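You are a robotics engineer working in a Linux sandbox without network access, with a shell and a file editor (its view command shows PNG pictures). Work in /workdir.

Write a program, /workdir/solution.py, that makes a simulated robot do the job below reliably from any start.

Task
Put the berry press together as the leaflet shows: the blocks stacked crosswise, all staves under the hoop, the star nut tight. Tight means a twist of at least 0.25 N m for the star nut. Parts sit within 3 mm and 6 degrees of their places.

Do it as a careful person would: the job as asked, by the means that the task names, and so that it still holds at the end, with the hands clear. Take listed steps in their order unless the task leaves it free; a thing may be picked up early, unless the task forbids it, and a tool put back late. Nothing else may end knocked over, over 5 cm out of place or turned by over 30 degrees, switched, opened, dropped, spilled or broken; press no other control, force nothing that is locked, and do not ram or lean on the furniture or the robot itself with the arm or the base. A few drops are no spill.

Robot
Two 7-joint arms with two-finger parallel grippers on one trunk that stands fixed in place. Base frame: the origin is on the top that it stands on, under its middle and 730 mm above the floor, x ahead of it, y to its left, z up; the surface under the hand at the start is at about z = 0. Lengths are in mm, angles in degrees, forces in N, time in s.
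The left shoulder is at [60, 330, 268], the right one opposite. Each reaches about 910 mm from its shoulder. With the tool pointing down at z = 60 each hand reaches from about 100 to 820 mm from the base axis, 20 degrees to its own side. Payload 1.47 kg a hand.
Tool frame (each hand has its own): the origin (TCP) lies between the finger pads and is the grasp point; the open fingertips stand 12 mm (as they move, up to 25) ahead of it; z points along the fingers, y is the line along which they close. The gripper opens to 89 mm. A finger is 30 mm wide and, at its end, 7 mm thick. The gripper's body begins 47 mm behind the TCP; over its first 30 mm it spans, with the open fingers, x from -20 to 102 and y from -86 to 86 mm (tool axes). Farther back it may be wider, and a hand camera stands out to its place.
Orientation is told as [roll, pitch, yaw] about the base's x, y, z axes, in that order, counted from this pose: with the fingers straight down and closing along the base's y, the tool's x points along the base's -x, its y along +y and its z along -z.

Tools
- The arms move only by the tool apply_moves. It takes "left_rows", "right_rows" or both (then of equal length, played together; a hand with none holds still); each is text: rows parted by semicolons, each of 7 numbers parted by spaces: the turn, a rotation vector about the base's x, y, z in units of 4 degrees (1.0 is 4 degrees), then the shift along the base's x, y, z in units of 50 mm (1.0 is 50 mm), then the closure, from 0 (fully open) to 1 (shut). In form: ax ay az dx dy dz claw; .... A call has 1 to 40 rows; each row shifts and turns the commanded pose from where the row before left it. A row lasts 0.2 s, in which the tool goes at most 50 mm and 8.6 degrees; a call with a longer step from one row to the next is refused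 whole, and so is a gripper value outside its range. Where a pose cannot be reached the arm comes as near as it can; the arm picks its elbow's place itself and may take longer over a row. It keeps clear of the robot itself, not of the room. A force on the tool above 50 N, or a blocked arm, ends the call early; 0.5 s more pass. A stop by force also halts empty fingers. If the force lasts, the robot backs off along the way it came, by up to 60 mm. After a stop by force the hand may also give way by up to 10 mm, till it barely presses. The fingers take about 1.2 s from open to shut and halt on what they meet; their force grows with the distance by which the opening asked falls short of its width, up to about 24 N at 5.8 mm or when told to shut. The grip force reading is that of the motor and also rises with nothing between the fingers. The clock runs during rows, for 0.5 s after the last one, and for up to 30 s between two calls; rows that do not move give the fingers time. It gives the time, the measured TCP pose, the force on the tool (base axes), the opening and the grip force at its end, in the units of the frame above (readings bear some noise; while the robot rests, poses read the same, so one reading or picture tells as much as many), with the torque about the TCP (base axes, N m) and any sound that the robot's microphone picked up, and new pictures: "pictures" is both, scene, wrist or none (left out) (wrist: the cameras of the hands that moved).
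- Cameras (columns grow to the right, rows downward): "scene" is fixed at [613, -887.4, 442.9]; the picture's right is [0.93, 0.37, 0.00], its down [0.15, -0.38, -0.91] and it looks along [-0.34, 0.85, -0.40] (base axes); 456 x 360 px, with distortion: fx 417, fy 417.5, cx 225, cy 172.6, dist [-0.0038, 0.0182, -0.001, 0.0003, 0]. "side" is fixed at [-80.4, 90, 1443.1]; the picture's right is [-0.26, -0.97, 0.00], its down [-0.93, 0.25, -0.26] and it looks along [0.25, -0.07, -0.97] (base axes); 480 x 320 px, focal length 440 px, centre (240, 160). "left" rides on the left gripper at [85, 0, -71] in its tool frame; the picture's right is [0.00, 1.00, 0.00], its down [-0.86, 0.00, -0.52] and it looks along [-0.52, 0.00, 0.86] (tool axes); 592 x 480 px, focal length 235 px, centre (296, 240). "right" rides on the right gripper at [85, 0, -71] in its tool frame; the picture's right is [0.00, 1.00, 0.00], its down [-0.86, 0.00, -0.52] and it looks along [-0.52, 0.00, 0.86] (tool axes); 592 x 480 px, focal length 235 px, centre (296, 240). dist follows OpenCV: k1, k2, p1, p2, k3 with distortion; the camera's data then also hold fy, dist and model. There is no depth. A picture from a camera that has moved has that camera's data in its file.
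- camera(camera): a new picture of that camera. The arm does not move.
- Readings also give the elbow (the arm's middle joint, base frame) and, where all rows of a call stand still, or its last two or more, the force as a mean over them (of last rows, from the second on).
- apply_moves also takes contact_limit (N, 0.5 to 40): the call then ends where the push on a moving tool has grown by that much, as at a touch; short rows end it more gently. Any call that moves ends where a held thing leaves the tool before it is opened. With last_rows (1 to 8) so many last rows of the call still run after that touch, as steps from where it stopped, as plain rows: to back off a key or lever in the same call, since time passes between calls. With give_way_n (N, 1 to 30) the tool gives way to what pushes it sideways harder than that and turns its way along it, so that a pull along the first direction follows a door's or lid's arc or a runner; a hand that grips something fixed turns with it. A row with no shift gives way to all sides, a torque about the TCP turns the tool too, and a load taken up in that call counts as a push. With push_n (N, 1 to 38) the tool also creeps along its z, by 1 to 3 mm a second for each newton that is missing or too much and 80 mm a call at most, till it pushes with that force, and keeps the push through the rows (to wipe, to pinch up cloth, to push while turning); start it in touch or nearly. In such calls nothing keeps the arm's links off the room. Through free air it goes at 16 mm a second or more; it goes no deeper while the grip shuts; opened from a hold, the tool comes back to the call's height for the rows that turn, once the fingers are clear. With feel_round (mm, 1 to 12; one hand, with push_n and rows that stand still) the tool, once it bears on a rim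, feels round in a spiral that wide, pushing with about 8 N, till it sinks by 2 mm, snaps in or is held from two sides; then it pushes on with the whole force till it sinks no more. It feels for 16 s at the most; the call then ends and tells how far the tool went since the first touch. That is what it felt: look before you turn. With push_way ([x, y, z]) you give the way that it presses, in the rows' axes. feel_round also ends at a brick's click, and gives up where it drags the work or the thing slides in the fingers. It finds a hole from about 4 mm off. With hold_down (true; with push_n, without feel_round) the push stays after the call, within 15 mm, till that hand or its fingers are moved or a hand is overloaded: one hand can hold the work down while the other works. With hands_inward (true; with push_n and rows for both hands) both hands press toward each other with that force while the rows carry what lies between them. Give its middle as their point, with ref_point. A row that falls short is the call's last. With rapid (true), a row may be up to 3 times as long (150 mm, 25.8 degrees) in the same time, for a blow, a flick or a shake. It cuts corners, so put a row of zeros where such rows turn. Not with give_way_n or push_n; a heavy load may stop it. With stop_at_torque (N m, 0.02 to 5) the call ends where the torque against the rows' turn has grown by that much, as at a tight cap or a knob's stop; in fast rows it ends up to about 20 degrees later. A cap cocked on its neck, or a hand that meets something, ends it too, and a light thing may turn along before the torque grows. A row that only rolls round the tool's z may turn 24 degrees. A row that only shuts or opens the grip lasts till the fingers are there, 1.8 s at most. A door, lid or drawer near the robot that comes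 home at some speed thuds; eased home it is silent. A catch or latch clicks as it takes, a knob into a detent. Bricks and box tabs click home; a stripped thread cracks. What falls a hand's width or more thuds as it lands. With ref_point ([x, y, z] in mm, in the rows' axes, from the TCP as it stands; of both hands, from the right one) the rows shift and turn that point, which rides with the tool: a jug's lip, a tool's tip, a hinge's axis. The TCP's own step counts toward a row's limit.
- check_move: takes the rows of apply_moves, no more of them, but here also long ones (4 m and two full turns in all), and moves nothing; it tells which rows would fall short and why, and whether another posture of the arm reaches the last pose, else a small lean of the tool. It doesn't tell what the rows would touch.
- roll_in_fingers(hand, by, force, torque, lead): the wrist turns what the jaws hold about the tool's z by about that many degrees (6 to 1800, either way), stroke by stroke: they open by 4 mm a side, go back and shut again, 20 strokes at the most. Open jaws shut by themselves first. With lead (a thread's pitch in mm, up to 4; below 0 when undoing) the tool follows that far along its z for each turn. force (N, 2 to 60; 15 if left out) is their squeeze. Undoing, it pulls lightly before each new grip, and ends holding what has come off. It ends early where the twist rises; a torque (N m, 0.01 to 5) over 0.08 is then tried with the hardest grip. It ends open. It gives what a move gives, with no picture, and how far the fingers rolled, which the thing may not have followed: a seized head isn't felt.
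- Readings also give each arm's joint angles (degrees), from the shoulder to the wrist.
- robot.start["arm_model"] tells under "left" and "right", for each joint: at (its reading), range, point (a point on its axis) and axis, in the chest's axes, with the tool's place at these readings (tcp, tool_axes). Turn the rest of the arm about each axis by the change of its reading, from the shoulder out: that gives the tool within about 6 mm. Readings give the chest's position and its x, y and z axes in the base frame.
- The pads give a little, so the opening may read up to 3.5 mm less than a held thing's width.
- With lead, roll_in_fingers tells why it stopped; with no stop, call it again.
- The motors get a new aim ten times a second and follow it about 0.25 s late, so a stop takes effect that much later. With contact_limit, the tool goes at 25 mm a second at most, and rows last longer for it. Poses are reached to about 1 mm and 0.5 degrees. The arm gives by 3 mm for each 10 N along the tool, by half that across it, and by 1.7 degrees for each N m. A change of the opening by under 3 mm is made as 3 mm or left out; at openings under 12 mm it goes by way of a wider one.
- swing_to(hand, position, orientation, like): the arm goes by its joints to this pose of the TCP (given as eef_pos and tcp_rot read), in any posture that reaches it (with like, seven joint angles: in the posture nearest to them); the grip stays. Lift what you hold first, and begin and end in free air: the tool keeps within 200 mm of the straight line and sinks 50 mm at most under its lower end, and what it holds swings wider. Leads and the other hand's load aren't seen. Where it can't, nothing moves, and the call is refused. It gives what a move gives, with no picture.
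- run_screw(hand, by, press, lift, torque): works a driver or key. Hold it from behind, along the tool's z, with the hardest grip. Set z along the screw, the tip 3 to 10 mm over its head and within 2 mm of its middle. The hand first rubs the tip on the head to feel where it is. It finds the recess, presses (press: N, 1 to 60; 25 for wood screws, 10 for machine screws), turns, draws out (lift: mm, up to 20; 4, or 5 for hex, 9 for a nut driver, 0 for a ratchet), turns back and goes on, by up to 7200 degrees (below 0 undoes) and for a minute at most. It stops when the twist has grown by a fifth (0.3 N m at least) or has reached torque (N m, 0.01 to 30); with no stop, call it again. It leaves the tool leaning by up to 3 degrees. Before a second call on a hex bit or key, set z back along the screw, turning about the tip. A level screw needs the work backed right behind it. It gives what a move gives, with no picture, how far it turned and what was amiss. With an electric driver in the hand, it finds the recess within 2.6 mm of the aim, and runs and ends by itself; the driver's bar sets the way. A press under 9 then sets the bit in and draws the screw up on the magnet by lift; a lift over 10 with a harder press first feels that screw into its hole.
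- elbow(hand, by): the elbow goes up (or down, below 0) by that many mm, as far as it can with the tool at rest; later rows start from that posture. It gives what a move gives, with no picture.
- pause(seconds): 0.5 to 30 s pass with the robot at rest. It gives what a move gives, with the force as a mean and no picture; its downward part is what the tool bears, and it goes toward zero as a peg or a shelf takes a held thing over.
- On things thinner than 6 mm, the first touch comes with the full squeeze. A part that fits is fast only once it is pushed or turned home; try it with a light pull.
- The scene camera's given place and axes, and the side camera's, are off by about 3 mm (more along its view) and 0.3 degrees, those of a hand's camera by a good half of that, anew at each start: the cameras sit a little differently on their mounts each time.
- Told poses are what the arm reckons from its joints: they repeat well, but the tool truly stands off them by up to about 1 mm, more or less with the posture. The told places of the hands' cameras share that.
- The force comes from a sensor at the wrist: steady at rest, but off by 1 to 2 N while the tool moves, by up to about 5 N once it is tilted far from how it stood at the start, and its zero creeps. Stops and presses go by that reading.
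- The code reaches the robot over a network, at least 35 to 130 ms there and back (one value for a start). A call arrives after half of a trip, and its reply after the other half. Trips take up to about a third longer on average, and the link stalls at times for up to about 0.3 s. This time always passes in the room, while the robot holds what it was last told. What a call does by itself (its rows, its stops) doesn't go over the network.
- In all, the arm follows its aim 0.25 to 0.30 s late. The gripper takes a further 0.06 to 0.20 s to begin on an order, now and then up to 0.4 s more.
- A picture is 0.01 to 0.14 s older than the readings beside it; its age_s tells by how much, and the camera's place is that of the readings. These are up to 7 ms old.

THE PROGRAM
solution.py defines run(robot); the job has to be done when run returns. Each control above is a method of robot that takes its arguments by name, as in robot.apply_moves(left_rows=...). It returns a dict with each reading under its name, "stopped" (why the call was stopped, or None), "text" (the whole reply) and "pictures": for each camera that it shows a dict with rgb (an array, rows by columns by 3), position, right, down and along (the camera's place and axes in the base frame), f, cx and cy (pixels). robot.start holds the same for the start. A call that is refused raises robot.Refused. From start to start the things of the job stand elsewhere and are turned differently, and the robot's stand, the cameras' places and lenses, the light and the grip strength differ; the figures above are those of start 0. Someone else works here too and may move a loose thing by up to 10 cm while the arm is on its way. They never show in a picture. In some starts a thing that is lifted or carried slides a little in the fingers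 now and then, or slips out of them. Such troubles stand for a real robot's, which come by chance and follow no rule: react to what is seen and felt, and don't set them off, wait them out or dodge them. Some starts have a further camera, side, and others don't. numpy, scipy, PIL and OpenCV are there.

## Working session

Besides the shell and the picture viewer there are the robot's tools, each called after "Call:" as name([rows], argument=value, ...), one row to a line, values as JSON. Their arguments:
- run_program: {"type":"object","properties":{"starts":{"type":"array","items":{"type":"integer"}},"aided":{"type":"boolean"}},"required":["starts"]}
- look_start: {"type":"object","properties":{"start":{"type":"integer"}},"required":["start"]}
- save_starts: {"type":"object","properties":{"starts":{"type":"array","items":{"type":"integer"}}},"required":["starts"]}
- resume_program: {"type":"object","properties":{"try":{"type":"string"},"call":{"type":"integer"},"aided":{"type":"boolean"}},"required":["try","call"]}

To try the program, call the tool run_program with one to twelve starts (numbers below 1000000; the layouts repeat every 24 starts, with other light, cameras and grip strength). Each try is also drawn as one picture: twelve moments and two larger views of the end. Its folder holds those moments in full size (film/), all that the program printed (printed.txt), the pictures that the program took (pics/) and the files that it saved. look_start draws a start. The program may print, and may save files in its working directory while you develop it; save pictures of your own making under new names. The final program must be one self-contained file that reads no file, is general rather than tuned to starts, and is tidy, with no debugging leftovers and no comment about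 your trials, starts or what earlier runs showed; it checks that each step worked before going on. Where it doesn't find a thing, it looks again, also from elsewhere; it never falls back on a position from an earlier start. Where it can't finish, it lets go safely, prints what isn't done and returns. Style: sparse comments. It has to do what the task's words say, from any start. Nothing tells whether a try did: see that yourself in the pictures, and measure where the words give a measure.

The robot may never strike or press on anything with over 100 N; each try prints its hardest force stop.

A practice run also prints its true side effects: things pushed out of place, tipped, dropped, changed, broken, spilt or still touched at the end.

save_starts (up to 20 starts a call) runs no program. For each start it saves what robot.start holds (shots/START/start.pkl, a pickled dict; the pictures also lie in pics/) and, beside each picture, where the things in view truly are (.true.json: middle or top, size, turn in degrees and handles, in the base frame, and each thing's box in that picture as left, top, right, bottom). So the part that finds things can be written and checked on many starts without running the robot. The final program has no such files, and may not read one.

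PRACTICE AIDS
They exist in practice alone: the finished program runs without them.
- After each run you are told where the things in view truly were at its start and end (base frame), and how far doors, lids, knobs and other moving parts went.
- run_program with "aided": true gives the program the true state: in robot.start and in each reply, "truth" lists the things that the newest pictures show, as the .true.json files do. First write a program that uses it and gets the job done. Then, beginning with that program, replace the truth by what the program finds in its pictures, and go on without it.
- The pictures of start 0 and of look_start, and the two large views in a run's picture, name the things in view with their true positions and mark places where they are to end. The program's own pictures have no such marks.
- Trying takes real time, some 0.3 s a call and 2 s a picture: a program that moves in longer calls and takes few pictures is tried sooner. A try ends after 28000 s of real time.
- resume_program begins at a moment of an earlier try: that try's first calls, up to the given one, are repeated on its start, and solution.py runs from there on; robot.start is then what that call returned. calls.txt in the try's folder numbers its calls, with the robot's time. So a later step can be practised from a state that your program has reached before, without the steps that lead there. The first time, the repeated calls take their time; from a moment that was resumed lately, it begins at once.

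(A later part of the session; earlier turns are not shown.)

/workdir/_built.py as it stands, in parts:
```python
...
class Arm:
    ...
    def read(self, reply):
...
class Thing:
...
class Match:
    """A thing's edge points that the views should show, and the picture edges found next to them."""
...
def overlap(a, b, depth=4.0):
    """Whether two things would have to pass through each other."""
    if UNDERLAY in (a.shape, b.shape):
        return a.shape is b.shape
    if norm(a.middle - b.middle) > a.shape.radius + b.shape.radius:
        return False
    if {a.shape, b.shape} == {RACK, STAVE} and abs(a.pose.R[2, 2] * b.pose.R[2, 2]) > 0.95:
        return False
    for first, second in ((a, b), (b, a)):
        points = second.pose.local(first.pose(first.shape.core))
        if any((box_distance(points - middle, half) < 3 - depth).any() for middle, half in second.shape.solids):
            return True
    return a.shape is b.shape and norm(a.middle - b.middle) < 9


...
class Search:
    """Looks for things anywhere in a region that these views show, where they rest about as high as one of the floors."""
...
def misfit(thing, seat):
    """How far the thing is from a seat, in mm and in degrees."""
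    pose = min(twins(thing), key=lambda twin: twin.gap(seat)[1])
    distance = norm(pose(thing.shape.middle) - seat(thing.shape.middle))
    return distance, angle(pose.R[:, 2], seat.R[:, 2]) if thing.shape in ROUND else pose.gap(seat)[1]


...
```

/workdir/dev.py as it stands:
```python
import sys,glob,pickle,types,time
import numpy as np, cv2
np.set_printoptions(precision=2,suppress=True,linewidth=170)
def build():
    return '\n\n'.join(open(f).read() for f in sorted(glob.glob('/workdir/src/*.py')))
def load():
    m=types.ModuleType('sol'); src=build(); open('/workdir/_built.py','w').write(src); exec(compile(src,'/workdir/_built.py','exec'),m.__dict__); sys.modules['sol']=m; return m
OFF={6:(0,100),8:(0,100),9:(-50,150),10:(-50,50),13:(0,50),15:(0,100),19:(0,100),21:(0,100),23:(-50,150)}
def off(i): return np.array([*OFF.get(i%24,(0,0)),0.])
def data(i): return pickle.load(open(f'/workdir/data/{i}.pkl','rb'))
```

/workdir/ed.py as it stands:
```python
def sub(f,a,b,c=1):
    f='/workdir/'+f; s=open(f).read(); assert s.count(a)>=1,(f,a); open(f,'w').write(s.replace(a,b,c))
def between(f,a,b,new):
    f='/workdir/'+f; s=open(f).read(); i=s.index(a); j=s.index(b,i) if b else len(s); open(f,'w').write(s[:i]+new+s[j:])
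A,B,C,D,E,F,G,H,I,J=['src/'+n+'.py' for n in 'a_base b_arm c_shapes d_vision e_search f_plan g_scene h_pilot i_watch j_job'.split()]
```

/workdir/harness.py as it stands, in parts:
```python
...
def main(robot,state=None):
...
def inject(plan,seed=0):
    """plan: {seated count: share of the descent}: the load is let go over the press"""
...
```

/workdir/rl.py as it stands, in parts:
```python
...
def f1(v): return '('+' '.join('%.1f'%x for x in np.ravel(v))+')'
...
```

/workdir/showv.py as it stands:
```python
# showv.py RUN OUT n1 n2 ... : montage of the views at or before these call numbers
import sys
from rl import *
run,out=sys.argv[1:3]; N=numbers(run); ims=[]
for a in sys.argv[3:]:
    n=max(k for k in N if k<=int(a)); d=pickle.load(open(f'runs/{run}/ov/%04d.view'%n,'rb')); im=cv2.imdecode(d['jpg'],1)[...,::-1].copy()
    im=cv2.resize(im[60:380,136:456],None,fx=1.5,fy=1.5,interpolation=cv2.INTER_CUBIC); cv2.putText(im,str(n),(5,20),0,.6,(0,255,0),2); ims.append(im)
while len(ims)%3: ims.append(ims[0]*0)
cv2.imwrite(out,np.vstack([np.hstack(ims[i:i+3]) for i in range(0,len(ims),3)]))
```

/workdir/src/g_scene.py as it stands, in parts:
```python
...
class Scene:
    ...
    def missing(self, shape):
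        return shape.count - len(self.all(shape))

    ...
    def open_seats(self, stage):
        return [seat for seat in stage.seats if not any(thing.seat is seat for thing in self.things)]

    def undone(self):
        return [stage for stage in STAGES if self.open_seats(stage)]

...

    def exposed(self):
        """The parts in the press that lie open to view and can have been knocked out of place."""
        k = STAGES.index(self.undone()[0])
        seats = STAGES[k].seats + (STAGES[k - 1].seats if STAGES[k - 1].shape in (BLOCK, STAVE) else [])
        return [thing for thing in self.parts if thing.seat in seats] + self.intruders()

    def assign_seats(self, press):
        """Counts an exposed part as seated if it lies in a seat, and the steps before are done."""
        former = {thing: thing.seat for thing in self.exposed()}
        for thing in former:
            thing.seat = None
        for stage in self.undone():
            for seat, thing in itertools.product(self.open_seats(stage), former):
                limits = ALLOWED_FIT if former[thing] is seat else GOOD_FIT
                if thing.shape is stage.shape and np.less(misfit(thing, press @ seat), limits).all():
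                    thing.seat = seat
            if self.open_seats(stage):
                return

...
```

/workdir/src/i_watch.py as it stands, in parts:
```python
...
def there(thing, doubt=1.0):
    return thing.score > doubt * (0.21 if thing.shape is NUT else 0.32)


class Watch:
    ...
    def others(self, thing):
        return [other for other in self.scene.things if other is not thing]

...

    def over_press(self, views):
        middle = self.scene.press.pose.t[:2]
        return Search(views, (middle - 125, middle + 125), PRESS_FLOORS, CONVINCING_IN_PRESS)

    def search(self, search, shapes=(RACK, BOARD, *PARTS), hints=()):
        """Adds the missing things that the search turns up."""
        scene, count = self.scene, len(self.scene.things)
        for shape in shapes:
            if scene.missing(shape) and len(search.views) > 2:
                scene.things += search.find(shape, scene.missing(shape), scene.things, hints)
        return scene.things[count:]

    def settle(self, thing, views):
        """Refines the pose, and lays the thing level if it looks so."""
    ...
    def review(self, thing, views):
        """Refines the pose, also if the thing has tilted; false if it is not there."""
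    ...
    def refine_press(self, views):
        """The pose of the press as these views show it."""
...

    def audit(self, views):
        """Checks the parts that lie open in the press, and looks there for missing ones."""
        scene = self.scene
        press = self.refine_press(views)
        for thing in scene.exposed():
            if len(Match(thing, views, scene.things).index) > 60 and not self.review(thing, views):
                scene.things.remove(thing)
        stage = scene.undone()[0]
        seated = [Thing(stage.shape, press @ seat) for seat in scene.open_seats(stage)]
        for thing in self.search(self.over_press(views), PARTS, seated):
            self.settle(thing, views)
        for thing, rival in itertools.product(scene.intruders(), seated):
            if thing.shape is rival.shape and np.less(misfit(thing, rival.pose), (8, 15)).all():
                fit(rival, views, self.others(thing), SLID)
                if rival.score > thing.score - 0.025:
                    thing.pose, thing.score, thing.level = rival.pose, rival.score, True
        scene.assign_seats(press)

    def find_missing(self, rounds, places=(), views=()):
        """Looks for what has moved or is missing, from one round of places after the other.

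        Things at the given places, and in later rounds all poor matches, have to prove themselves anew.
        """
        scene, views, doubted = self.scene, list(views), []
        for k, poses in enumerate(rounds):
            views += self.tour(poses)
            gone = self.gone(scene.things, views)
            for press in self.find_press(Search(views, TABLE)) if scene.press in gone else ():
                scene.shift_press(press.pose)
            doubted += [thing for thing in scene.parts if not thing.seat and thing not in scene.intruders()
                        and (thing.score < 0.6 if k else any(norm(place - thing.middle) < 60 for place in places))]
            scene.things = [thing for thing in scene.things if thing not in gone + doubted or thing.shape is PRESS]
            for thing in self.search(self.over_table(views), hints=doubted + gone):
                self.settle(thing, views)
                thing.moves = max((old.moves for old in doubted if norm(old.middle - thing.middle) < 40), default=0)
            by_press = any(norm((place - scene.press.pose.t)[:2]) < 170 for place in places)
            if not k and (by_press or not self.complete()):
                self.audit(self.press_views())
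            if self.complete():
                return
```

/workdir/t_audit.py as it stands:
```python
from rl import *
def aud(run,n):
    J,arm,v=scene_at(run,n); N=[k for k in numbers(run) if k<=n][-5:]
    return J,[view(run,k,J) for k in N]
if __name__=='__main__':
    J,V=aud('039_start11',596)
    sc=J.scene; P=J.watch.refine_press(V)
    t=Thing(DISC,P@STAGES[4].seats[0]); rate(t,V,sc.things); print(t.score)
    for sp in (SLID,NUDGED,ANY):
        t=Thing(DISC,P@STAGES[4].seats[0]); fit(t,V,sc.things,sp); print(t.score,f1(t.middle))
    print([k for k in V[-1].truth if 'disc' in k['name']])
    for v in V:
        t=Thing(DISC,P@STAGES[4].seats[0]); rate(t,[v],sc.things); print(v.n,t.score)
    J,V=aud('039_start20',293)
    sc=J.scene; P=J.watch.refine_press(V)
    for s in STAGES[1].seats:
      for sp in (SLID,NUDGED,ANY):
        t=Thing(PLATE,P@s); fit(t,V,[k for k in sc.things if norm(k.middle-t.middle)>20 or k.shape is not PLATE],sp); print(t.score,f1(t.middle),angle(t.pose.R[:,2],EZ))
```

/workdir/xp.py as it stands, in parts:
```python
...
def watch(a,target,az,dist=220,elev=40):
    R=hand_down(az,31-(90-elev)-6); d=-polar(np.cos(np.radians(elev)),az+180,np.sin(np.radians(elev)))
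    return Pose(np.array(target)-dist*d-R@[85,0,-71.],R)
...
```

```bash
cd /workdir && ./lg 044_start42 1490 1580 | cut -c1-170; ./lg 044_start42 540 620 | cut -c1-170;  ./lg 044_start42 690 770 | cut -c1-170; python showv.py 044_start42 /tmp/a.png 1562 1565 1568 1571 1574 765
```

```text
1492  2219 2280    refine hoop (346.0 -400.1 17.3) y-36.0 t0.0 sc0.88L moved (0.5 -0.1 0.0) 0.0  
1498  2231 2296 INJECT drop hoop share 0.09 (341.3 -74.3 182.1)
1501  2235 2301 TROUBLE injected drop
1502  2236 2301 FIND ([array([341.06, -74.57, 182.32]), array([329.26, -74.85,  75.65]), array([341.06, -74.57, 182.32])],) 0
1574  2298 2354 AUDIT 5
1574  2298 2354    refine stave (393.6 -37.4 86.1) y128.0 t0.2 sc0.06L moved (0.6 0.7 -0.0) 0.9 ERR(1.6 0.6 0.1) true y126.0 t0 
1574  2298 2354    refine stave (360.5 -136.1 86.0) y-162.6 t0.1 sc0.17L moved (0.0 0.2 0.0) 0.4 ERR(1.5 -0.1 0.0) true y18.0 t0 
1574  2298 2354    refine stave (360.7 -14.9 85.8) y159.8 t0.2 sc0.04L moved (0.3 -0.2 -0.0) 1.8 ERR(0.7 -0.9 -0.2) true y-18.0 t0 
1574  2298 2354    refine stave (279.0 -74.8 86.0) y90.3 t0.1 sc0.07L moved (2.4 -0.5 -0.0) 0.5 ERR(-0.0 0.2 0.0) true y90.0 t4 
1574  2298 2354    refine stave (289.4 -112.6 86.3) y125.5 t0.1 sc0.19L moved (0.2 0.7 -0.0) 0.0 ERR(1.4 -0.6 0.3) true y-55.0 t1 
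1574  2298 2354    refine stave (404.9 -75.0 85.8) y-87.1 t0.1 sc0.12L moved (-0.2 0.8 0.0) 2.6 ERR(1.9 -0.0 -0.2) true y90.0 t2 
1574  2298 2354    refine stave (290.1 -37.8 85.6) y-128.7 t0.1 sc0.02L moved (0.8 -0.4 -0.0) 0.6  
1574  2298 2354    refine stave (393.1 -113.4 85.0) y-122.4 t180.0 sc0.07L moved (0.1 -0.3 0.0) 2.7 ERR(4.1 -2.4 -1.0) true y54.0 t4 
1574  2298 2354    refine stave (321.7 -15.5 85.8) y-159.2 t0.1 sc0.05L moved (0.2 -1.0 -0.0) 1.2 ERR(1.7 -0.5 -0.2) true y-161.0 t1 
1574  2298 2354    refine stave (321.5 -135.3 85.9) y161.9 t0.1 sc0.23L moved (0.4 1.1 -0.0) 0.7  
1574  2298 2359      hoop (343.7 -76.0 129.8) y0.0 t0.0 sc0.86L LOOSE  
 540   938  997 INJECT drop stave share 0.86 (391.5 -114.0 123.4)
 543   942 1001 TROUBLE injected drop
 544   943 1002 FIND ([array([ 391.39, -113.98,  123.48]), array([327.3 , -76.27,  75.65]), array([ 391.39, -113.98,  123.48])],) 0
 619  1020 1071 AUDIT 5
 619  1020 1071    refine stave (393.1 -38.0 86.4) y127.0 t0.2 sc0.57L moved (-0.5 -0.5 -0.1) 1.5 ERR(1.1 -0.0 0.4) true y126.0 t0 True
 619  1020 1071    refine stave (360.6 -136.3 86.2) y-162.6 t0.1 sc0.62L moved (-1.1 0.4 -0.1) 0.4 ERR(1.6 -0.3 0.2) true y18.0 t0 True
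 619  1020 1071    refine stave (360.4 -14.8 86.1) y161.2 t0.2 sc0.61L moved (-0.9 0.3 -0.1) 0.1 ERR(0.4 -0.8 0.1) true y-18.0 t0 True
 619  1020 1071    refine stave (393.1 -113.2 85.0) y-125.9 t180.0 sc0.66L moved (0.9 -0.3 -0.0) 1.7 ERR(1.1 -0.2 -1.0) true y54.0 t0 True
 619  1020 1071 SURVEY  ['(-0.3 0.5 0.9 -1.0 -0.1 0.6)', '(-0.1 0.0 -0.3 1.4 0.1 1.6)'] missing []
 619  1020 1071      stave (393.1 -113.2 85.0) y-125.9 t180.0 sc0.66L ERR(1.1 -0.2 -1.0) true y54.0 t0
 619  1020 1071 PLAN staves 0.1s stave (544.7 224.4 49.9) y17.6 t180.0 sc0.71L left final to (289.3 -112.8 91.2) gap 30.0 11.4 cost 0.3 0.0 0.7 w 12 op 34 24 tilt 0 0
 690  1157 1211 INJECT drop stave share 0.79 (320.5 -135.7 131.1)
 693  1161 1215 TROUBLE injected drop
 694  1162 1216 FIND ([array([ 320.5 , -135.56,  131.07]), array([329.04, -74.56,  75.65]), array([ 320.5 , -135.56,  131.07])],) 0
 768  1230 1273 AUDIT 5
 768  1230 1273    refine stave (392.8 -38.1 86.3) y126.3 t0.2 sc0.51L moved (-0.3 -0.2 -0.1) 0.7 ERR(0.8 -0.1 0.3) true y126.0 t0 True
 768  1230 1273    refine stave (360.5 -136.1 86.1) y-162.9 t0.1 sc0.61L moved (-0.1 0.0 -0.1) 0.3 ERR(1.5 -0.1 0.1) true y18.0 t0 True
 768  1230 1273    refine stave (360.3 -14.6 86.0) y160.6 t0.2 sc0.55L moved (-0.2 0.1 -0.1) 0.6 ERR(0.3 -0.6 0.0) true y-18.0 t0 True
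 768  1230 1273    refine stave (289.3 -113.1 86.5) y125.2 t0.1 sc0.62L moved (-0.2 0.6 -0.1) 3.8 ERR(1.3 -0.1 0.5) true y-54.0 t0 True
 768  1230 1273    refine stave (405.3 -75.5 85.9) y-89.8 t0.1 sc0.51L moved (0.1 -0.4 -0.0) 0.1 ERR(1.3 -0.5 -0.1) true y90.0 t0 True
 768  1230 1274    refine stave (289.5 -37.4 85.8) y-127.2 t0.1 sc0.51L moved (-0.4 -1.1 -0.1) 0.9  True
 768  1230 1274    refine stave (393.1 -112.9 85.1) y-125.8 t180.0 sc0.61L moved (-0.1 0.1 0.0) 0.2 ERR(1.1 0.1 -0.9) true y54.0 t0 True
```

View /tmp/a.png

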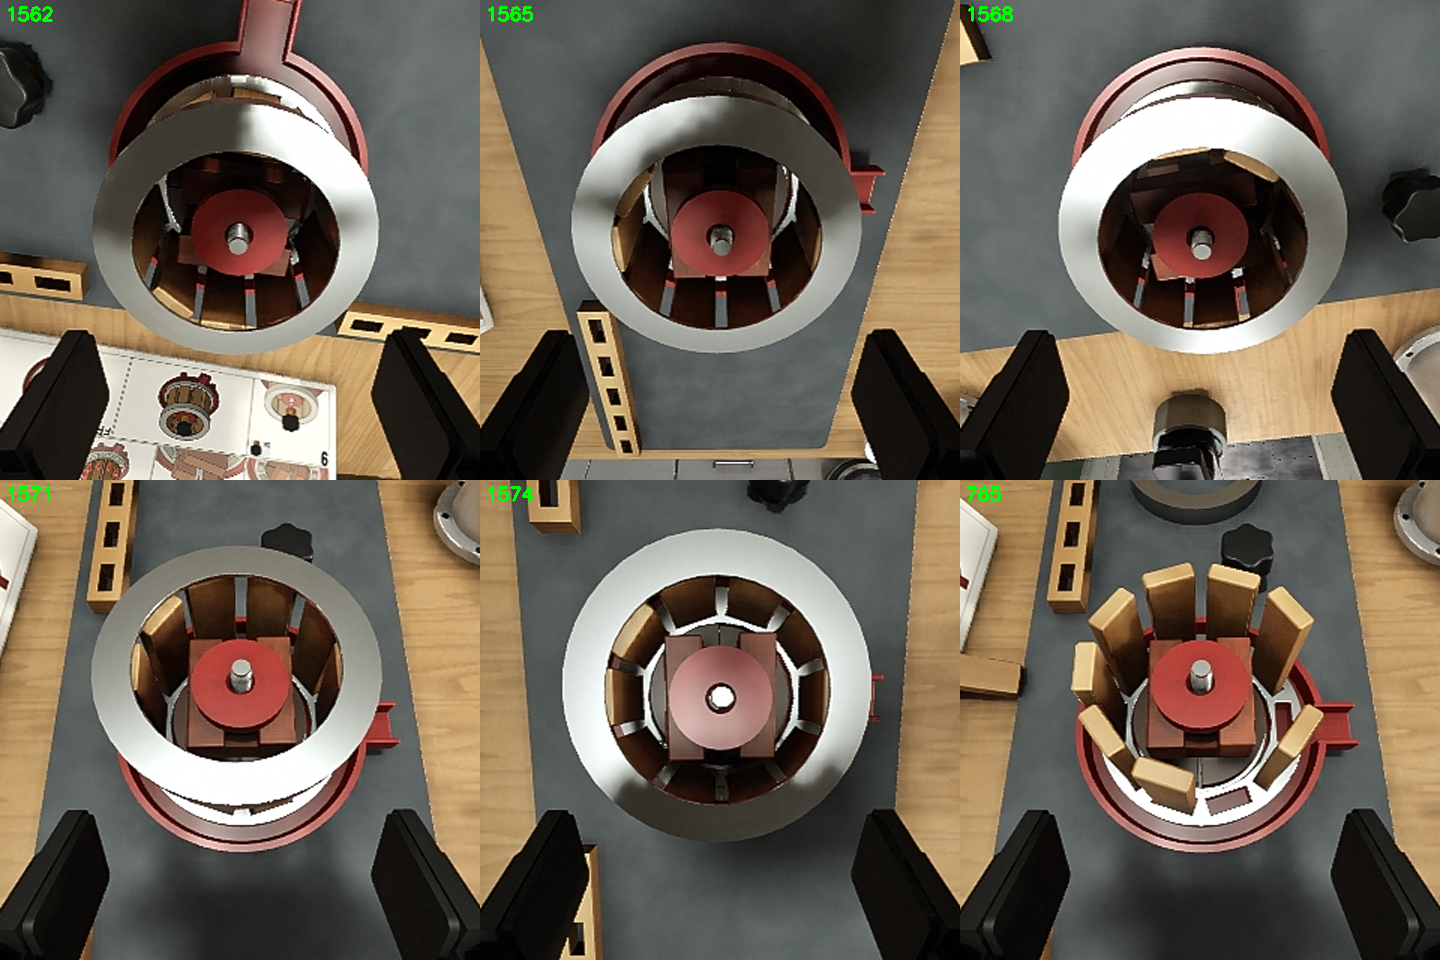

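```bash
cd /workdir && ./lg 044_start42 930 944 all | cut -c1-190; echo; ./lg 044_start44 425 437 all | cut -c1-190; echo;  ./lg 044_start44 708 719 all | cut -c1-190; echo; ./lg 044_start44 1023 1033 all | cut -c1-190; echo; ./lg 044_start42 228 262 | cut -c1-190;  ./lg 044_start45 240 305 | cut -c1-190; ./lg 044_start45 445 475 | cut -c1-190
```

```text
 930  1464 1524       . apply l (275.5 -75.8 138.6) (0.1 -0.2 90.0) F (0.1 0.2 -0.5) op 24.1 j7 -28 
 931  1466 1526       . apply l (274.9 -75.1 189.1) (0.1 -0.1 90.0) F (0.1 0.2 -0.6) op 24.1 j7 -28 
 932  1466 1526    refine stave (275.6 -75.7 86.1) y89.3 t0.1 sc0.57L moved (0.1 0.3 0.0) 0.7 ERR(-0.4 -0.7 0.1) true y90.0 t0 True
 932  1466 1526    press moved (0.2 -0.0 0.0) 0.05 (339.1 -75.7 8.2 0.1 -0.1 0.1)
 932  1466 1526   CHECK stave (275.6 -75.7 86.1) y89.3 t0.1 sc0.57L seated (0.5 0.8) ERR(-0.4 -0.7 0.1) true y90.0 t0 
 932  1466 1526 PLAN staves 0.2s stave (569.5 187.4 5.7) y94.1 t90.0 sc0.79L right ASIDE to (365.4 184.6 58.1) gap 11.4 10.6 cost 3.3 3.0 9.7 w 31 op 53 43 tilt 29 60
 933  1470 1528       . swing l (269.3 470.0 349.8) (0.1 0.0 -79.8) F (0.2 0.1 -0.6) op 24.1 j7 66 
 934  1471 1529       . apply r (270.0 -470.1 349.8) (-0.1 -0.1 80.0) F (0.1 -0.4 0.0) op 52.9 j7 66 
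 935  1474 1531       . swing r (529.8 183.7 198.3) (0.0 30.0 -175.8) F (0.0 -0.5 -0.1) op 52.9 j7 66 
 938  1481 1536       . apply r (528.9 185.1 80.5) (0.0 30.1 -175.8) F (0.3 -0.6 0.1) op 52.9 j7 75 
 939  1481 1536    refine stave (570.4 187.8 5.7) y-86.0 t90.0 sc0.70L moved (0.9 0.4 -0.0) 0.1 ERR(0.4 -0.2 -0.3) true y-86.0 t90 
 940  1484 1538       . apply r (530.1 184.9 30.3) (0.0 30.1 -175.8) F (0.1 -0.4 0.2) op 52.9 j7 78 
 941  1486 1540       . apply r (530.0 184.9 30.5) (0.0 30.1 -175.8) F (0.0 -0.3 0.5) op 30.8 j7 78 
 942  1489 1543       . apply r (529.8 184.6 196.9) (0.1 30.0 -175.7) F (-0.1 -0.3 0.0) op 0.0 j7 66 stopped in row 11 (right hand): the held thing left the tool
 942  1489 1543    SOUND ['thud']
 942  1489 1543 TROUBLE the right hand did not get through
 943  1490 1543       . apply r (529.9 185.0 196.5) (0.0 30.0 -175.8) F (0.3 -0.6 0.3) op 0.0 j7 66 
 943  1490 1543 FIND ([array([570.22, 187.96, 171.61])],) 0
 944  1492 1545       . swing r (269.7 -469.8 350.3) (0.1 -0.1 79.7) F (0.2 -0.8 0.1) op 0.0 j7 66 

 425   670  725       . apply l (360.2 -13.5 138.9) (0.0 0.0 162.4) F (-0.2 -0.7 0.2) op 24.0 j7 32 
 426   672  728       . apply l (359.7 -13.4 188.6) (0.0 0.1 162.4) F (-0.3 -0.5 -0.2) op 24.0 j7 31 
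 427   672  729    refine stave (359.9 -13.9 86.4) y161.0 t0.1 sc0.39L moved (-0.5 -0.4 -0.0) 1.2 ERR(0.9 0.1 0.4) true y-18.0 t0 True
 427   672  729    press moved (-0.0 -0.0 0.0) 0.02 (340.2 -74.5 8.2 -0.0 0.1 0.1)
 427   672  729   CHECK stave (359.9 -13.9 86.4) y161.0 t0.1 sc0.39L seated (0.3 1.2) ERR(0.9 0.1 0.4) true y-18.0 t0 
 427   672  729 PLAN staves 0.3s stave (543.8 158.0 49.8) y-16.3 t0.0 sc0.72L left final to (288.5 -112.3 91.2) gap 19.0 11.4 cost 0.2 0.0 0.7 w 12 op 34 24 tilt 0 0
 428   673  730       . apply l (360.0 -13.7 188.5) (0.0 0.0 162.4) F (-0.2 -0.6 -0.3) op 34.0 j7 31 
 429   675  731       . swing l (542.9 156.4 271.0) (0.2 0.1 163.6) F (-0.2 -0.7 -0.1) op 34.0 j7 3 
 432   682  735       . apply l (544.0 157.6 152.8) (0.2 0.1 163.6) F (-0.4 -0.7 -0.3) op 34.0 j7 3 
 433   682  735    refine stave (543.9 157.7 49.8) y163.3 t0.0 sc0.43L moved (0.1 -0.4 -0.0) 0.5 ERR(-0.1 -0.3 -0.2) true y-16.0 t0 
 434   685  737       . apply l (543.6 157.7 102.0) (0.2 0.1 163.1) F (-0.1 -0.9 -0.1) op 34.0 j7 3 
 435   686  738       . apply l (543.6 157.7 101.8) (0.2 0.0 163.1) F (-0.1 -0.9 0.0) op 11.9 j7 3 
 436   688  740       . apply l (544.1 157.5 149.8) (0.2 0.2 163.1) F (-0.1 -0.7 0.0) op 0.0 j7 3 stopped in row 6 (left hand): the held thing left the tool
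 436   688  740 TROUBLE the left hand did not get through
 437   689  740       . apply l (543.8 157.7 150.1) (0.2 0.1 163.1) F (-0.2 -0.5 0.0) op 0.0 j7 3 
 437   689  740 FIND ([array([544.13, 157.41,  98.13])],) 0

 708   983 1032       . apply r (393.6 -113.1 201.5) (-0.1 -0.3 -125.9) F (-0.5 0.0 0.2) op 24.0 j7 -22 
 709   983 1033    refine stave (393.0 -111.3 86.3) y-127.6 t0.0 sc0.43L moved (-0.5 1.3 0.0) 1.6 ERR(1.0 1.7 0.3) true y54.0 t0 True
 709   983 1033    press moved (-0.2 0.1 0.0) 0.04 (340.9 -74.4 8.1 -0.0 0.0 0.1)
 709   983 1033   CHECK stave (393.0 -111.3 86.3) y-127.6 t0.0 sc0.43L seated (0.7 1.7) ERR(1.0 1.7 0.3) true y54.0 t0 
 709   983 1033 PLAN staves 0.3s stave (477.3 -28.8 57.9) y-73.8 t180.0 sc0.68L right final to (404.9 -74.3 91.2) gap 15.1 6.0 cost 0.8 0.0 0.9 w 12 op 34 24 tilt 0 0
 710   985 1034       . apply r (393.9 -113.0 201.6) (-0.1 -0.3 -125.9) F (-0.2 -0.2 -0.2) op 34.0 j7 -22 
 711   986 1035       . swing r (477.9 -29.4 270.7) (-0.3 -0.1 -73.6) F (-0.5 -0.3 -0.1) op 34.0 j7 -70 
 714   992 1038       . apply r (477.5 -29.4 160.5) (-0.2 -0.1 -73.7) F (-0.6 -0.2 -0.1) op 34.0 j7 -70 
 715   992 1039    refine stave (477.0 -28.1 57.9) y-72.4 t0.0 sc0.52L moved (-0.3 0.7 -0.0) 1.4 ERR(0.0 0.9 -0.1) true y-72.0 t0 
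 716   995 1041       . apply r (477.1 -28.4 110.6) (-0.1 -0.1 -72.2) F (-0.2 -0.2 -0.2) op 34.0 j7 -71 
 717   997 1044       . apply r (477.1 -28.3 110.6) (-0.1 -0.1 -72.2) F (-0.3 -0.2 -0.2) op 11.9 j7 -71 
 718   999 1047       . apply r (477.0 -28.9 220.5) (-0.1 -0.1 -72.2) F (-0.4 -0.3 -0.4) op 0.0 j7 -72 stopped in row 9 (right hand): the held thing left the tool
 718   999 1047 TROUBLE the right hand did not get through
 719  1000 1048       . apply r (477.3 -28.7 220.5) (-0.1 -0.1 -72.2) F (-0.7 -0.1 0.2) op 0.0 j7 -72 
 719  1000 1048 FIND ([array([477.13, -28.48, 167.75])],) 0

1023  1308 1352 SURVEY  ['(-0.2 0.3 -1.6 -0.8 0.6 1.1)', '(-0.9 0.2 -0.1 -0.4 0.1 0.8)'] missing [('stave', 1)]
1023  1308 1352      star nut (215.5 -478.5 31.5) y7.3 t0.0 sc0.56L 
1023  1308 1353 PLAN staves 0.4s stave (503.5 -99.3 13.8) y3.0 t90.0 sc0.76L right ASIDE to (365.4 104.8 58.0) gap 12.1 11.7 cost 2.9 3.0 9.3 w 31 op 53 43 tilt 29 60
1024  1332 1365       . apply r (498.5 -505.3 274.8) (0.1 -9.9 -35.1) F (-1.1 0.0 0.1) op 52.9 j7 -160 
1025  1333 1366       . swing r (505.4 -138.6 198.4) (0.2 30.0 -86.8) F (-1.2 0.1 0.1) op 52.9 j7 -104 
1028  1339 1370       . apply r (505.5 -139.4 88.0) (0.1 30.0 -86.8) F (-1.5 0.1 0.0) op 52.9 j7 -118 
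1029  1339 1370    refine stave (504.1 -98.9 13.7) y3.2 t90.0 sc0.49L moved (0.6 0.4 -0.0) 0.2 ERR(1.1 0.1 -0.3) true y-177.0 t90 
1030  1342 1372       . apply r (506.9 -139.3 37.8) (0.1 30.0 -86.8) F (-1.0 -0.2 0.4) op 52.9 j7 -125 
1031  1343 1375       . apply r (506.7 -139.2 37.7) (0.1 30.0 -86.8) F (-1.1 -0.1 0.2) op 30.8 j7 -125 
1032  1346 1379       . apply r (506.6 -139.4 192.1) (0.2 29.9 -86.9) F (-1.4 -0.2 -0.4) op 0.0 j7 -104 stopped in row 11 (right hand): the held thing left the tool
1032  1346 1379    SOUND ['thud']
1032  1346 1379 TROUBLE the right hand did not get through
1033  1347 1380       . apply r (506.7 -139.4 192.2) (0.1 29.9 -86.8) F (-1.2 -0.3 -0.2) op 0.0 j7 -104 
1033  1347 1380 FIND ([array([504.52, -99.15, 168.17])],) 1

 231   429  467    REFUSED swing_to it found no way there; nothing moved
 233   432  469    REFUSED swing_to it found no way there; nothing moved
 235   435  470    REFUSED swing_to it found no way there; nothing moved
 237   437  472    REFUSED swing_to it found no way there; nothing moved
 239   439  473    REFUSED swing_to it found no way there; nothing moved
 239   439  473 TROUBLE no clear way for the left arm
 239   439  477 PLAN upper blocks 3.7s block (156.4 -172.0 10.9) y-82.0 t90.0 sc0.83L left ASIDE to (225.5 94.6 19.1) gap 5.7 18.8 cost 7.9 2.0 3.2 w 26 op 48 38 tilt 0 0
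 241   445  480    REFUSED swing_to it found no way there; nothing moved
 243   446  481    REFUSED swing_to it found no way there; nothing moved
 245   449  483    REFUSED swing_to it found no way there; nothing moved
 247   452  485    REFUSED swing_to it found no way there; nothing moved
 249   454  487    REFUSED swing_to it found no way there; nothing moved
 249   454  487 TROUBLE no clear way for the left arm
 249   454  491 PLAN upper blocks 3.9s block (156.4 -172.0 10.9) y-82.0 t90.0 sc0.83L left ASIDE to (225.5 94.6 19.1) gap 5.9 29.0 cost 13.0 2.0 1.4 w 26 op 48 38 tilt 0 0
 255   469  501    refine block (155.4 -172.6 10.9) y98.0 t90.0 sc0.68L moved (-1.0 -0.6 -0.0) 0.0 ERR(0.4 -0.6 -0.1) true y-82.0 t90 
 261   482  513    load block (225.2 93.8 178.7) y-51.8 t90.1 sc0.54L in hand (0.9 0.3 0.5) (0.0 0.0 -0.0) ERR(-0.8 -0.2 -0.3) true y128.0 t90
 241   348  383    refine half plate (315.2 24.6 47.8) y90.0 t0.2 sc0.51L moved (-0.2 -0.1 -0.0) 0.0 ERR(0.2 0.6 -0.2) true y90.0 t0 True
 241   348  383   CHECK half plate (315.2 24.6 47.8) y90.0 t0.2 sc0.51L seated (1.1 0.2) ERR(0.2 0.6 -0.2) true y90.0 t0 
 241   348  384 PLAN lower blocks 1.6s block (170.9 -206.4 18.7) y-25.0 t9.5 sc0.75 left final to (340.6 4.5 71.1) gap 9.4 8.4 cost 9.0 0.0 2.6 w 74 op 89.0 86 tilt 14 15
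 244   353  387    REFUSED swing_to it found no way there; nothing moved
 246   356  390    REFUSED swing_to it found no way there; nothing moved
 248   358  392    REFUSED swing_to it found no way there; nothing moved
 250   361  394    REFUSED swing_to it found no way there; nothing moved
 252   363  396    REFUSED swing_to it found no way there; nothing moved
 252   363  396 TROUBLE no clear way for the left arm
 252   363  398 PLAN lower blocks 2.2s block (170.9 -206.4 18.7) y-25.0 t9.5 sc0.75 right final to (340.6 46.5 71.1) gap 25.4 5.0 cost 8.3 0.0 5.9 w 74 op 89.0 86 tilt 27 30
 259   378  409    refine block (171.1 -205.5 19.4) y-25.2 t9.8 sc0.73 moved (0.2 0.9 0.7) 0.4 ERR(0.1 1.5 -0.6) true y155.0 t10 
 265   389  424    load block (341.3 47.3 184.0) y-0.1 t0.3 sc0.59 in hand (0.3 0.0 -0.0) (-0.0 -0.1 0.1) ERR(0.3 2.3 0.0) true y-180.0 t0
 267   394  431    load block (340.1 47.5 79.3) y-0.3 t0.2 sc0.42 in hand (0.1 0.0 -0.1) (-0.0 -0.0 0.2) ERR(0.1 2.5 0.3) true y-180.0 t0
 269   397  437   LOWER  calls 1 height 0.3 side (0.0 0.0)
 269   397  437   TRIM 0 (0.6 0.2 0.3) (0.6 0.2 0.3)
 272   401  442    refine block (340.2 46.9 68.8) y0.2 t0.2 sc0.57L moved (-0.1 -1.0 0.0) 0.3 ERR(0.2 0.9 -0.2) true y-180.0 t0 True
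 272   401  442   CHECK block (340.2 46.9 68.8) y0.2 t0.2 sc0.57L seated (0.9 0.3) ERR(0.2 0.9 -0.2) true y-180.0 t0 
 272   401  445 PLAN lower blocks 2.2s block (169.8 158.5 17.7) y112.8 t167.6 sc0.75 right final to (340.0 5.7 71.1) gap 3.6 9.4 cost 16.6 1.5 4.0 w 74 op 89.0 86 tilt 19 30
 275   406  448    REFUSED swing_to it found no way there; nothing moved
 277   408  450    REFUSED swing_to it found no way there; nothing moved
 279   412  453    REFUSED swing_to it found no way there; nothing moved
 281   415  455    REFUSED swing_to it found no way there; nothing moved
 283   417  456    REFUSED swing_to it found no way there; nothing moved
 283   417  456 TROUBLE no clear way for the right arm
 283   417  458 PLAN lower blocks 2.2s block (169.8 158.5 17.7) y112.8 t12.4 sc0.75 right final to (340.0 5.7 71.1) gap 3.6 9.4 cost 16.7 1.5 5.3 w 74 op 89.0 86 tilt 19 30
 285   420  460    REFUSED swing_to it found no way there; nothing moved
 287   423  462    REFUSED swing_to it found no way there; nothing moved
 289   425  464    REFUSED swing_to it found no way there; nothing moved
 291   428  465    REFUSED swing_to it found no way there; nothing moved
 293   430  467    REFUSED swing_to it found no way there; nothing moved
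 293   430  467 TROUBLE no clear way for the right arm
 293   430  469 PLAN lower blocks 2.5s block (155.5 288.4 10.9) y94.4 t90.0 sc0.71L left ASIDE to (235.5 385.8 21.1) gap 3.2 18.6 cost 38.6 1.5 6.3 w 74 op 83 86 tilt 45 45
 300   447  480    refine block (155.3 288.8 10.9) y93.9 t90.0 sc0.62L moved (-0.2 0.4 -0.0) 0.6 ERR(1.3 0.8 -0.1) true y95.0 t90 
 301   450  483 TROUBLE could not make out or take hold of: block
 301   450  483 FIND ([array([155.32, 288.75,  10.94])],) 0
 446   683  736    refine block (360.4 27.2 95.1) y-89.8 t0.0 sc0.61L moved (-0.7 0.7 0.0) 0.2 ERR(0.4 1.2 0.1) true y-90.0 t0 True
 446   683  736   CHECK block (360.4 27.2 95.1) y-89.8 t0.0 sc0.61L seated (0.9 0.3) ERR(0.4 1.2 0.1) true y-90.0 t0 
 446   683  738 PLAN upper blocks 2.3s block (169.8 158.5 17.7) y-67.2 t12.4 sc0.75 right ASIDE to (225.4 195.8 21.0) gap 8.9 18.5 cost 9.5 0.0 0.9 w 22 op 44 34 tilt 12 0
 449   688  740    REFUSED swing_to it found no way there; nothing moved
 451   690  742    REFUSED swing_to it found no way there; nothing moved
 453   693  744    REFUSED swing_to it found no way there; nothing moved
 455   696  745    REFUSED swing_to it found no way there; nothing moved
 457   698  747    REFUSED swing_to it found no way there; nothing moved
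 457   698  747 TROUBLE no clear way for the right arm
 457   698  749 PLAN upper blocks 2.2s block (169.8 158.5 17.7) y112.8 t12.4 sc0.75 right ASIDE to (225.4 195.8 21.0) gap 10.4 25.7 cost 7.7 1.8 2.2 w 22 op 44 34 tilt 14 15
 459   702  751    REFUSED swing_to it found no way there; nothing moved
 461   705  753    REFUSED swing_to it found no way there; nothing moved
 463   708  754    REFUSED swing_to it found no way there; nothing moved
 465   710  756    REFUSED swing_to it found no way there; nothing moved
 467   712  757    REFUSED swing_to it found no way there; nothing moved
 467   712  757 TROUBLE no clear way for the right arm
 467   712  760 PLAN upper blocks 2.7s block (169.8 158.5 17.7) y-67.2 t12.4 sc0.75 left ASIDE to (225.4 195.8 21.0) gap 10.3 30.0 cost 6.4 3.3 4.0 w 22 op 44 34 tilt 26 30
 474   728  770    refine block (169.5 158.2 18.0) y113.0 t12.6 sc0.67 moved (-0.3 -0.3 0.2) 0.4 ERR(0.5 0.2 -1.0) true y113.0 t14 
```

```bash
cd /workdir && python - <<'E'
from ed import *
sub(E,"if {a.shape, b.shape} == {RACK, STAVE} and","if {a.shape, b.shape} in ({RACK, STAVE}, {PRESS, STAVE}, {HOOP, STAVE}) and")
between(G,"    def exposed(self):","    def assign_seats",'''    def exposed(self):
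        """The parts in the press that lie open to view and can have been knocked out of place."""
        k, intruders = STAGES.index(self.undone()[0]), self.intruders()
        seats = STAGES[k].seats
        if STAGES[k - 1].shape in (BLOCK, STAVE) and not any(thing.shape is HOOP for thing in intruders):
            seats = seats + STAGES[k - 1].seats
        return [thing for thing in self.parts if thing.seat in seats] + intruders

''')
between(I,"    def audit(self, views):","    def find_missing",'''    def audit(self, views):
        """Looks in the press for missing parts, and checks those that lie open there."""
        scene, press = self.scene, self.refine_press(views)
        self.search_press(views, press)
        gone = [thing for thing in scene.exposed()
                if len(Match(thing, views, scene.things).index) > 60 and not self.review(thing, views)]
        if gone:
            scene.things = [thing for thing in scene.things if thing not in gone]
            self.search_press(views, press)
        scene.assign_seats(press)

    def search_press(self, views, press):
        """Adds the missing parts that lie in the press; one that may as well lie in a seat is taken to."""
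        stage, middle = self.scene.undone()[0], press.t[:2]
        seated = [Thing(stage.shape, press @ seat) for seat in self.scene.open_seats(stage)]
        for thing in self.search(Search(views, (middle - 125, middle + 125), PRESS_FLOORS, CONVINCING_IN_PRESS), PARTS, seated):
            self.settle(thing, views)
        for thing, rival in itertools.product(self.scene.intruders(), seated):
            if thing.shape is rival.shape and np.less(misfit(thing, rival.pose), (8, 15)).all():
                fit(rival, views, self.others(thing), SLID)
                if rival.score > thing.score - 0.025:
                    thing.pose, thing.score, thing.level = rival.pose, rival.score, True

''')
between(I,"    def over_press(self","    def search(self","")
E
cat > t_tmp.py <<'E'
from t_audit import *
import sys
for run,n in (('044_start42',768),('044_start42',1574),('044_start43',0),('044_start44',0),('044_start45',0),('039_start20',331),('039_start11',596)):
  ns=[n] if n else [int(l.split()[0]) for l in open(f'runs/{run}/log.txt') if 'AUDIT' in l][:5]
  for n in ns:
    J,V=aud(run,n); sc=J.scene; P=sc.press.pose
    for t in sc.things:
        if t.seat: t.seat=min([q for st in STAGES if st.shape is t.shape for q in st.seats],key=lambda q:misfit(t,P@q)[0])
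    old=list(sc.things); b=sc.progress; t0=time.time(); miss=[(s.name,sc.missing(s)) for s in PARTS if sc.missing(s)]
    J.watch.audit(V)
    print(run,n,miss,b,'->',sc.progress,'%.0fs'%(time.time()-t0),[(t.shape.name,f1(t.middle),'%.2f'%t.score,bool(t.seat)) for t in sc.things if t not in old],'gone',len([t for t in old if t not in sc.things]),'loose',[(t.shape.name,f1(t.middle)) for t in sc.intruders()],flush=True)
E
python t_tmp.py
```

```text
044_start42 768 [('stave', 1)] 15 -> 16 2s [('stave', '(321.9 -135.4 85.4)', '0.61', True)] gone 0 loose []
044_start42 1574 [('hoop', 1)] 18 -> 18 1s [('hoop', '(343.7 -76.0 129.8)', '0.86', False)] gone 0 loose [('hoop', '(343.7 -76.0 129.8)')]
044_start43 354 [('thrust disc', 1)] 7 -> 8 1s [('thrust disc', '(340.3 24.1 111.0)', '0.63', True)] gone 0 loose []
044_start43 407 [] 9 -> 10 0s [] gone 0 loose []
044_start43 496 [] 10 -> 10 0s [] gone 0 loose []
044_start43 642 [('stave', 1)] 13 -> 14 2s [('stave', '(406.4 24.7 84.9)', '0.53', True)] gone 0 loose []
044_start43 903 [] 13 -> 13 0s [] gone 0 loose []
044_start44 369 [('thrust disc', 1)] 7 -> 8 1s [('thrust disc', '(341.1 -75.3 112.3)', '0.67', True)] gone 0 loose []
044_start44 530 [] 11 -> 12 0s [] gone 0 loose []
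044_start44 618 [('stave', 1)] 12 -> 13 2s [('stave', '(392.6 -112.2 86.1)', '0.60', True)] gone 0 loose []
044_start44 791 [] 13 -> 13 0s [] gone 0 loose []
044_start44 899 [('stave', 1)] 14 -> 15 2s [('stave', '(405.7 -74.7 85.4)', '0.63', True)] gone 0 loose []
044_start45 599 [('thrust disc', 1)] 7 -> 8 1s [('thrust disc', '(341.0 25.5 112.0)', '0.66', True)] gone 0 loose []
044_start45 746 [('stave', 1)] 11 -> 12 2s [('stave', '(360.5 87.1 86.3)', '0.50', True)] gone 0 loose []
044_start45 1034 [('stave', 1)] 15 -> 16 2s [('stave', '(321.1 -35.6 84.2)', '0.59', True)] gone 0 loose []
044_start45 1297 [('stave', 1)] 15 -> 16 2s [('stave', '(321.0 -35.9 85.0)', '0.56', True)] gone 0 loose []
044_start45 1495 [('stave', 1)] 15 -> 16 2s [('stave', '(321.1 -36.1 84.5)', '0.58', True)] gone 0 loose []
039_start20 331 [] 2 -> 3 0s [] gone 0 loose []
039_start11 596 [('thrust disc', 1)] 7 -> 8 1s [('thrust disc', '(340.4 -77.4 112.4)', '0.70', True)] gone 0 loose []
```

```bash
cd /workdir && cat > solution.py <<'E'
exec(open('/workdir/harness.py').read())
ST['limit']=12; ST['back']=4; ST['noroll']=True
def plan(r):
    return {int(r.integers(10,18)):r.uniform(0,.6),18:r.uniform(0,.7),19:r.uniform(0,.8)}
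inject(plan)
def run(robot): main(robot)
E
python -c "import dev; dev.load()"
```

```text
(no output)
```

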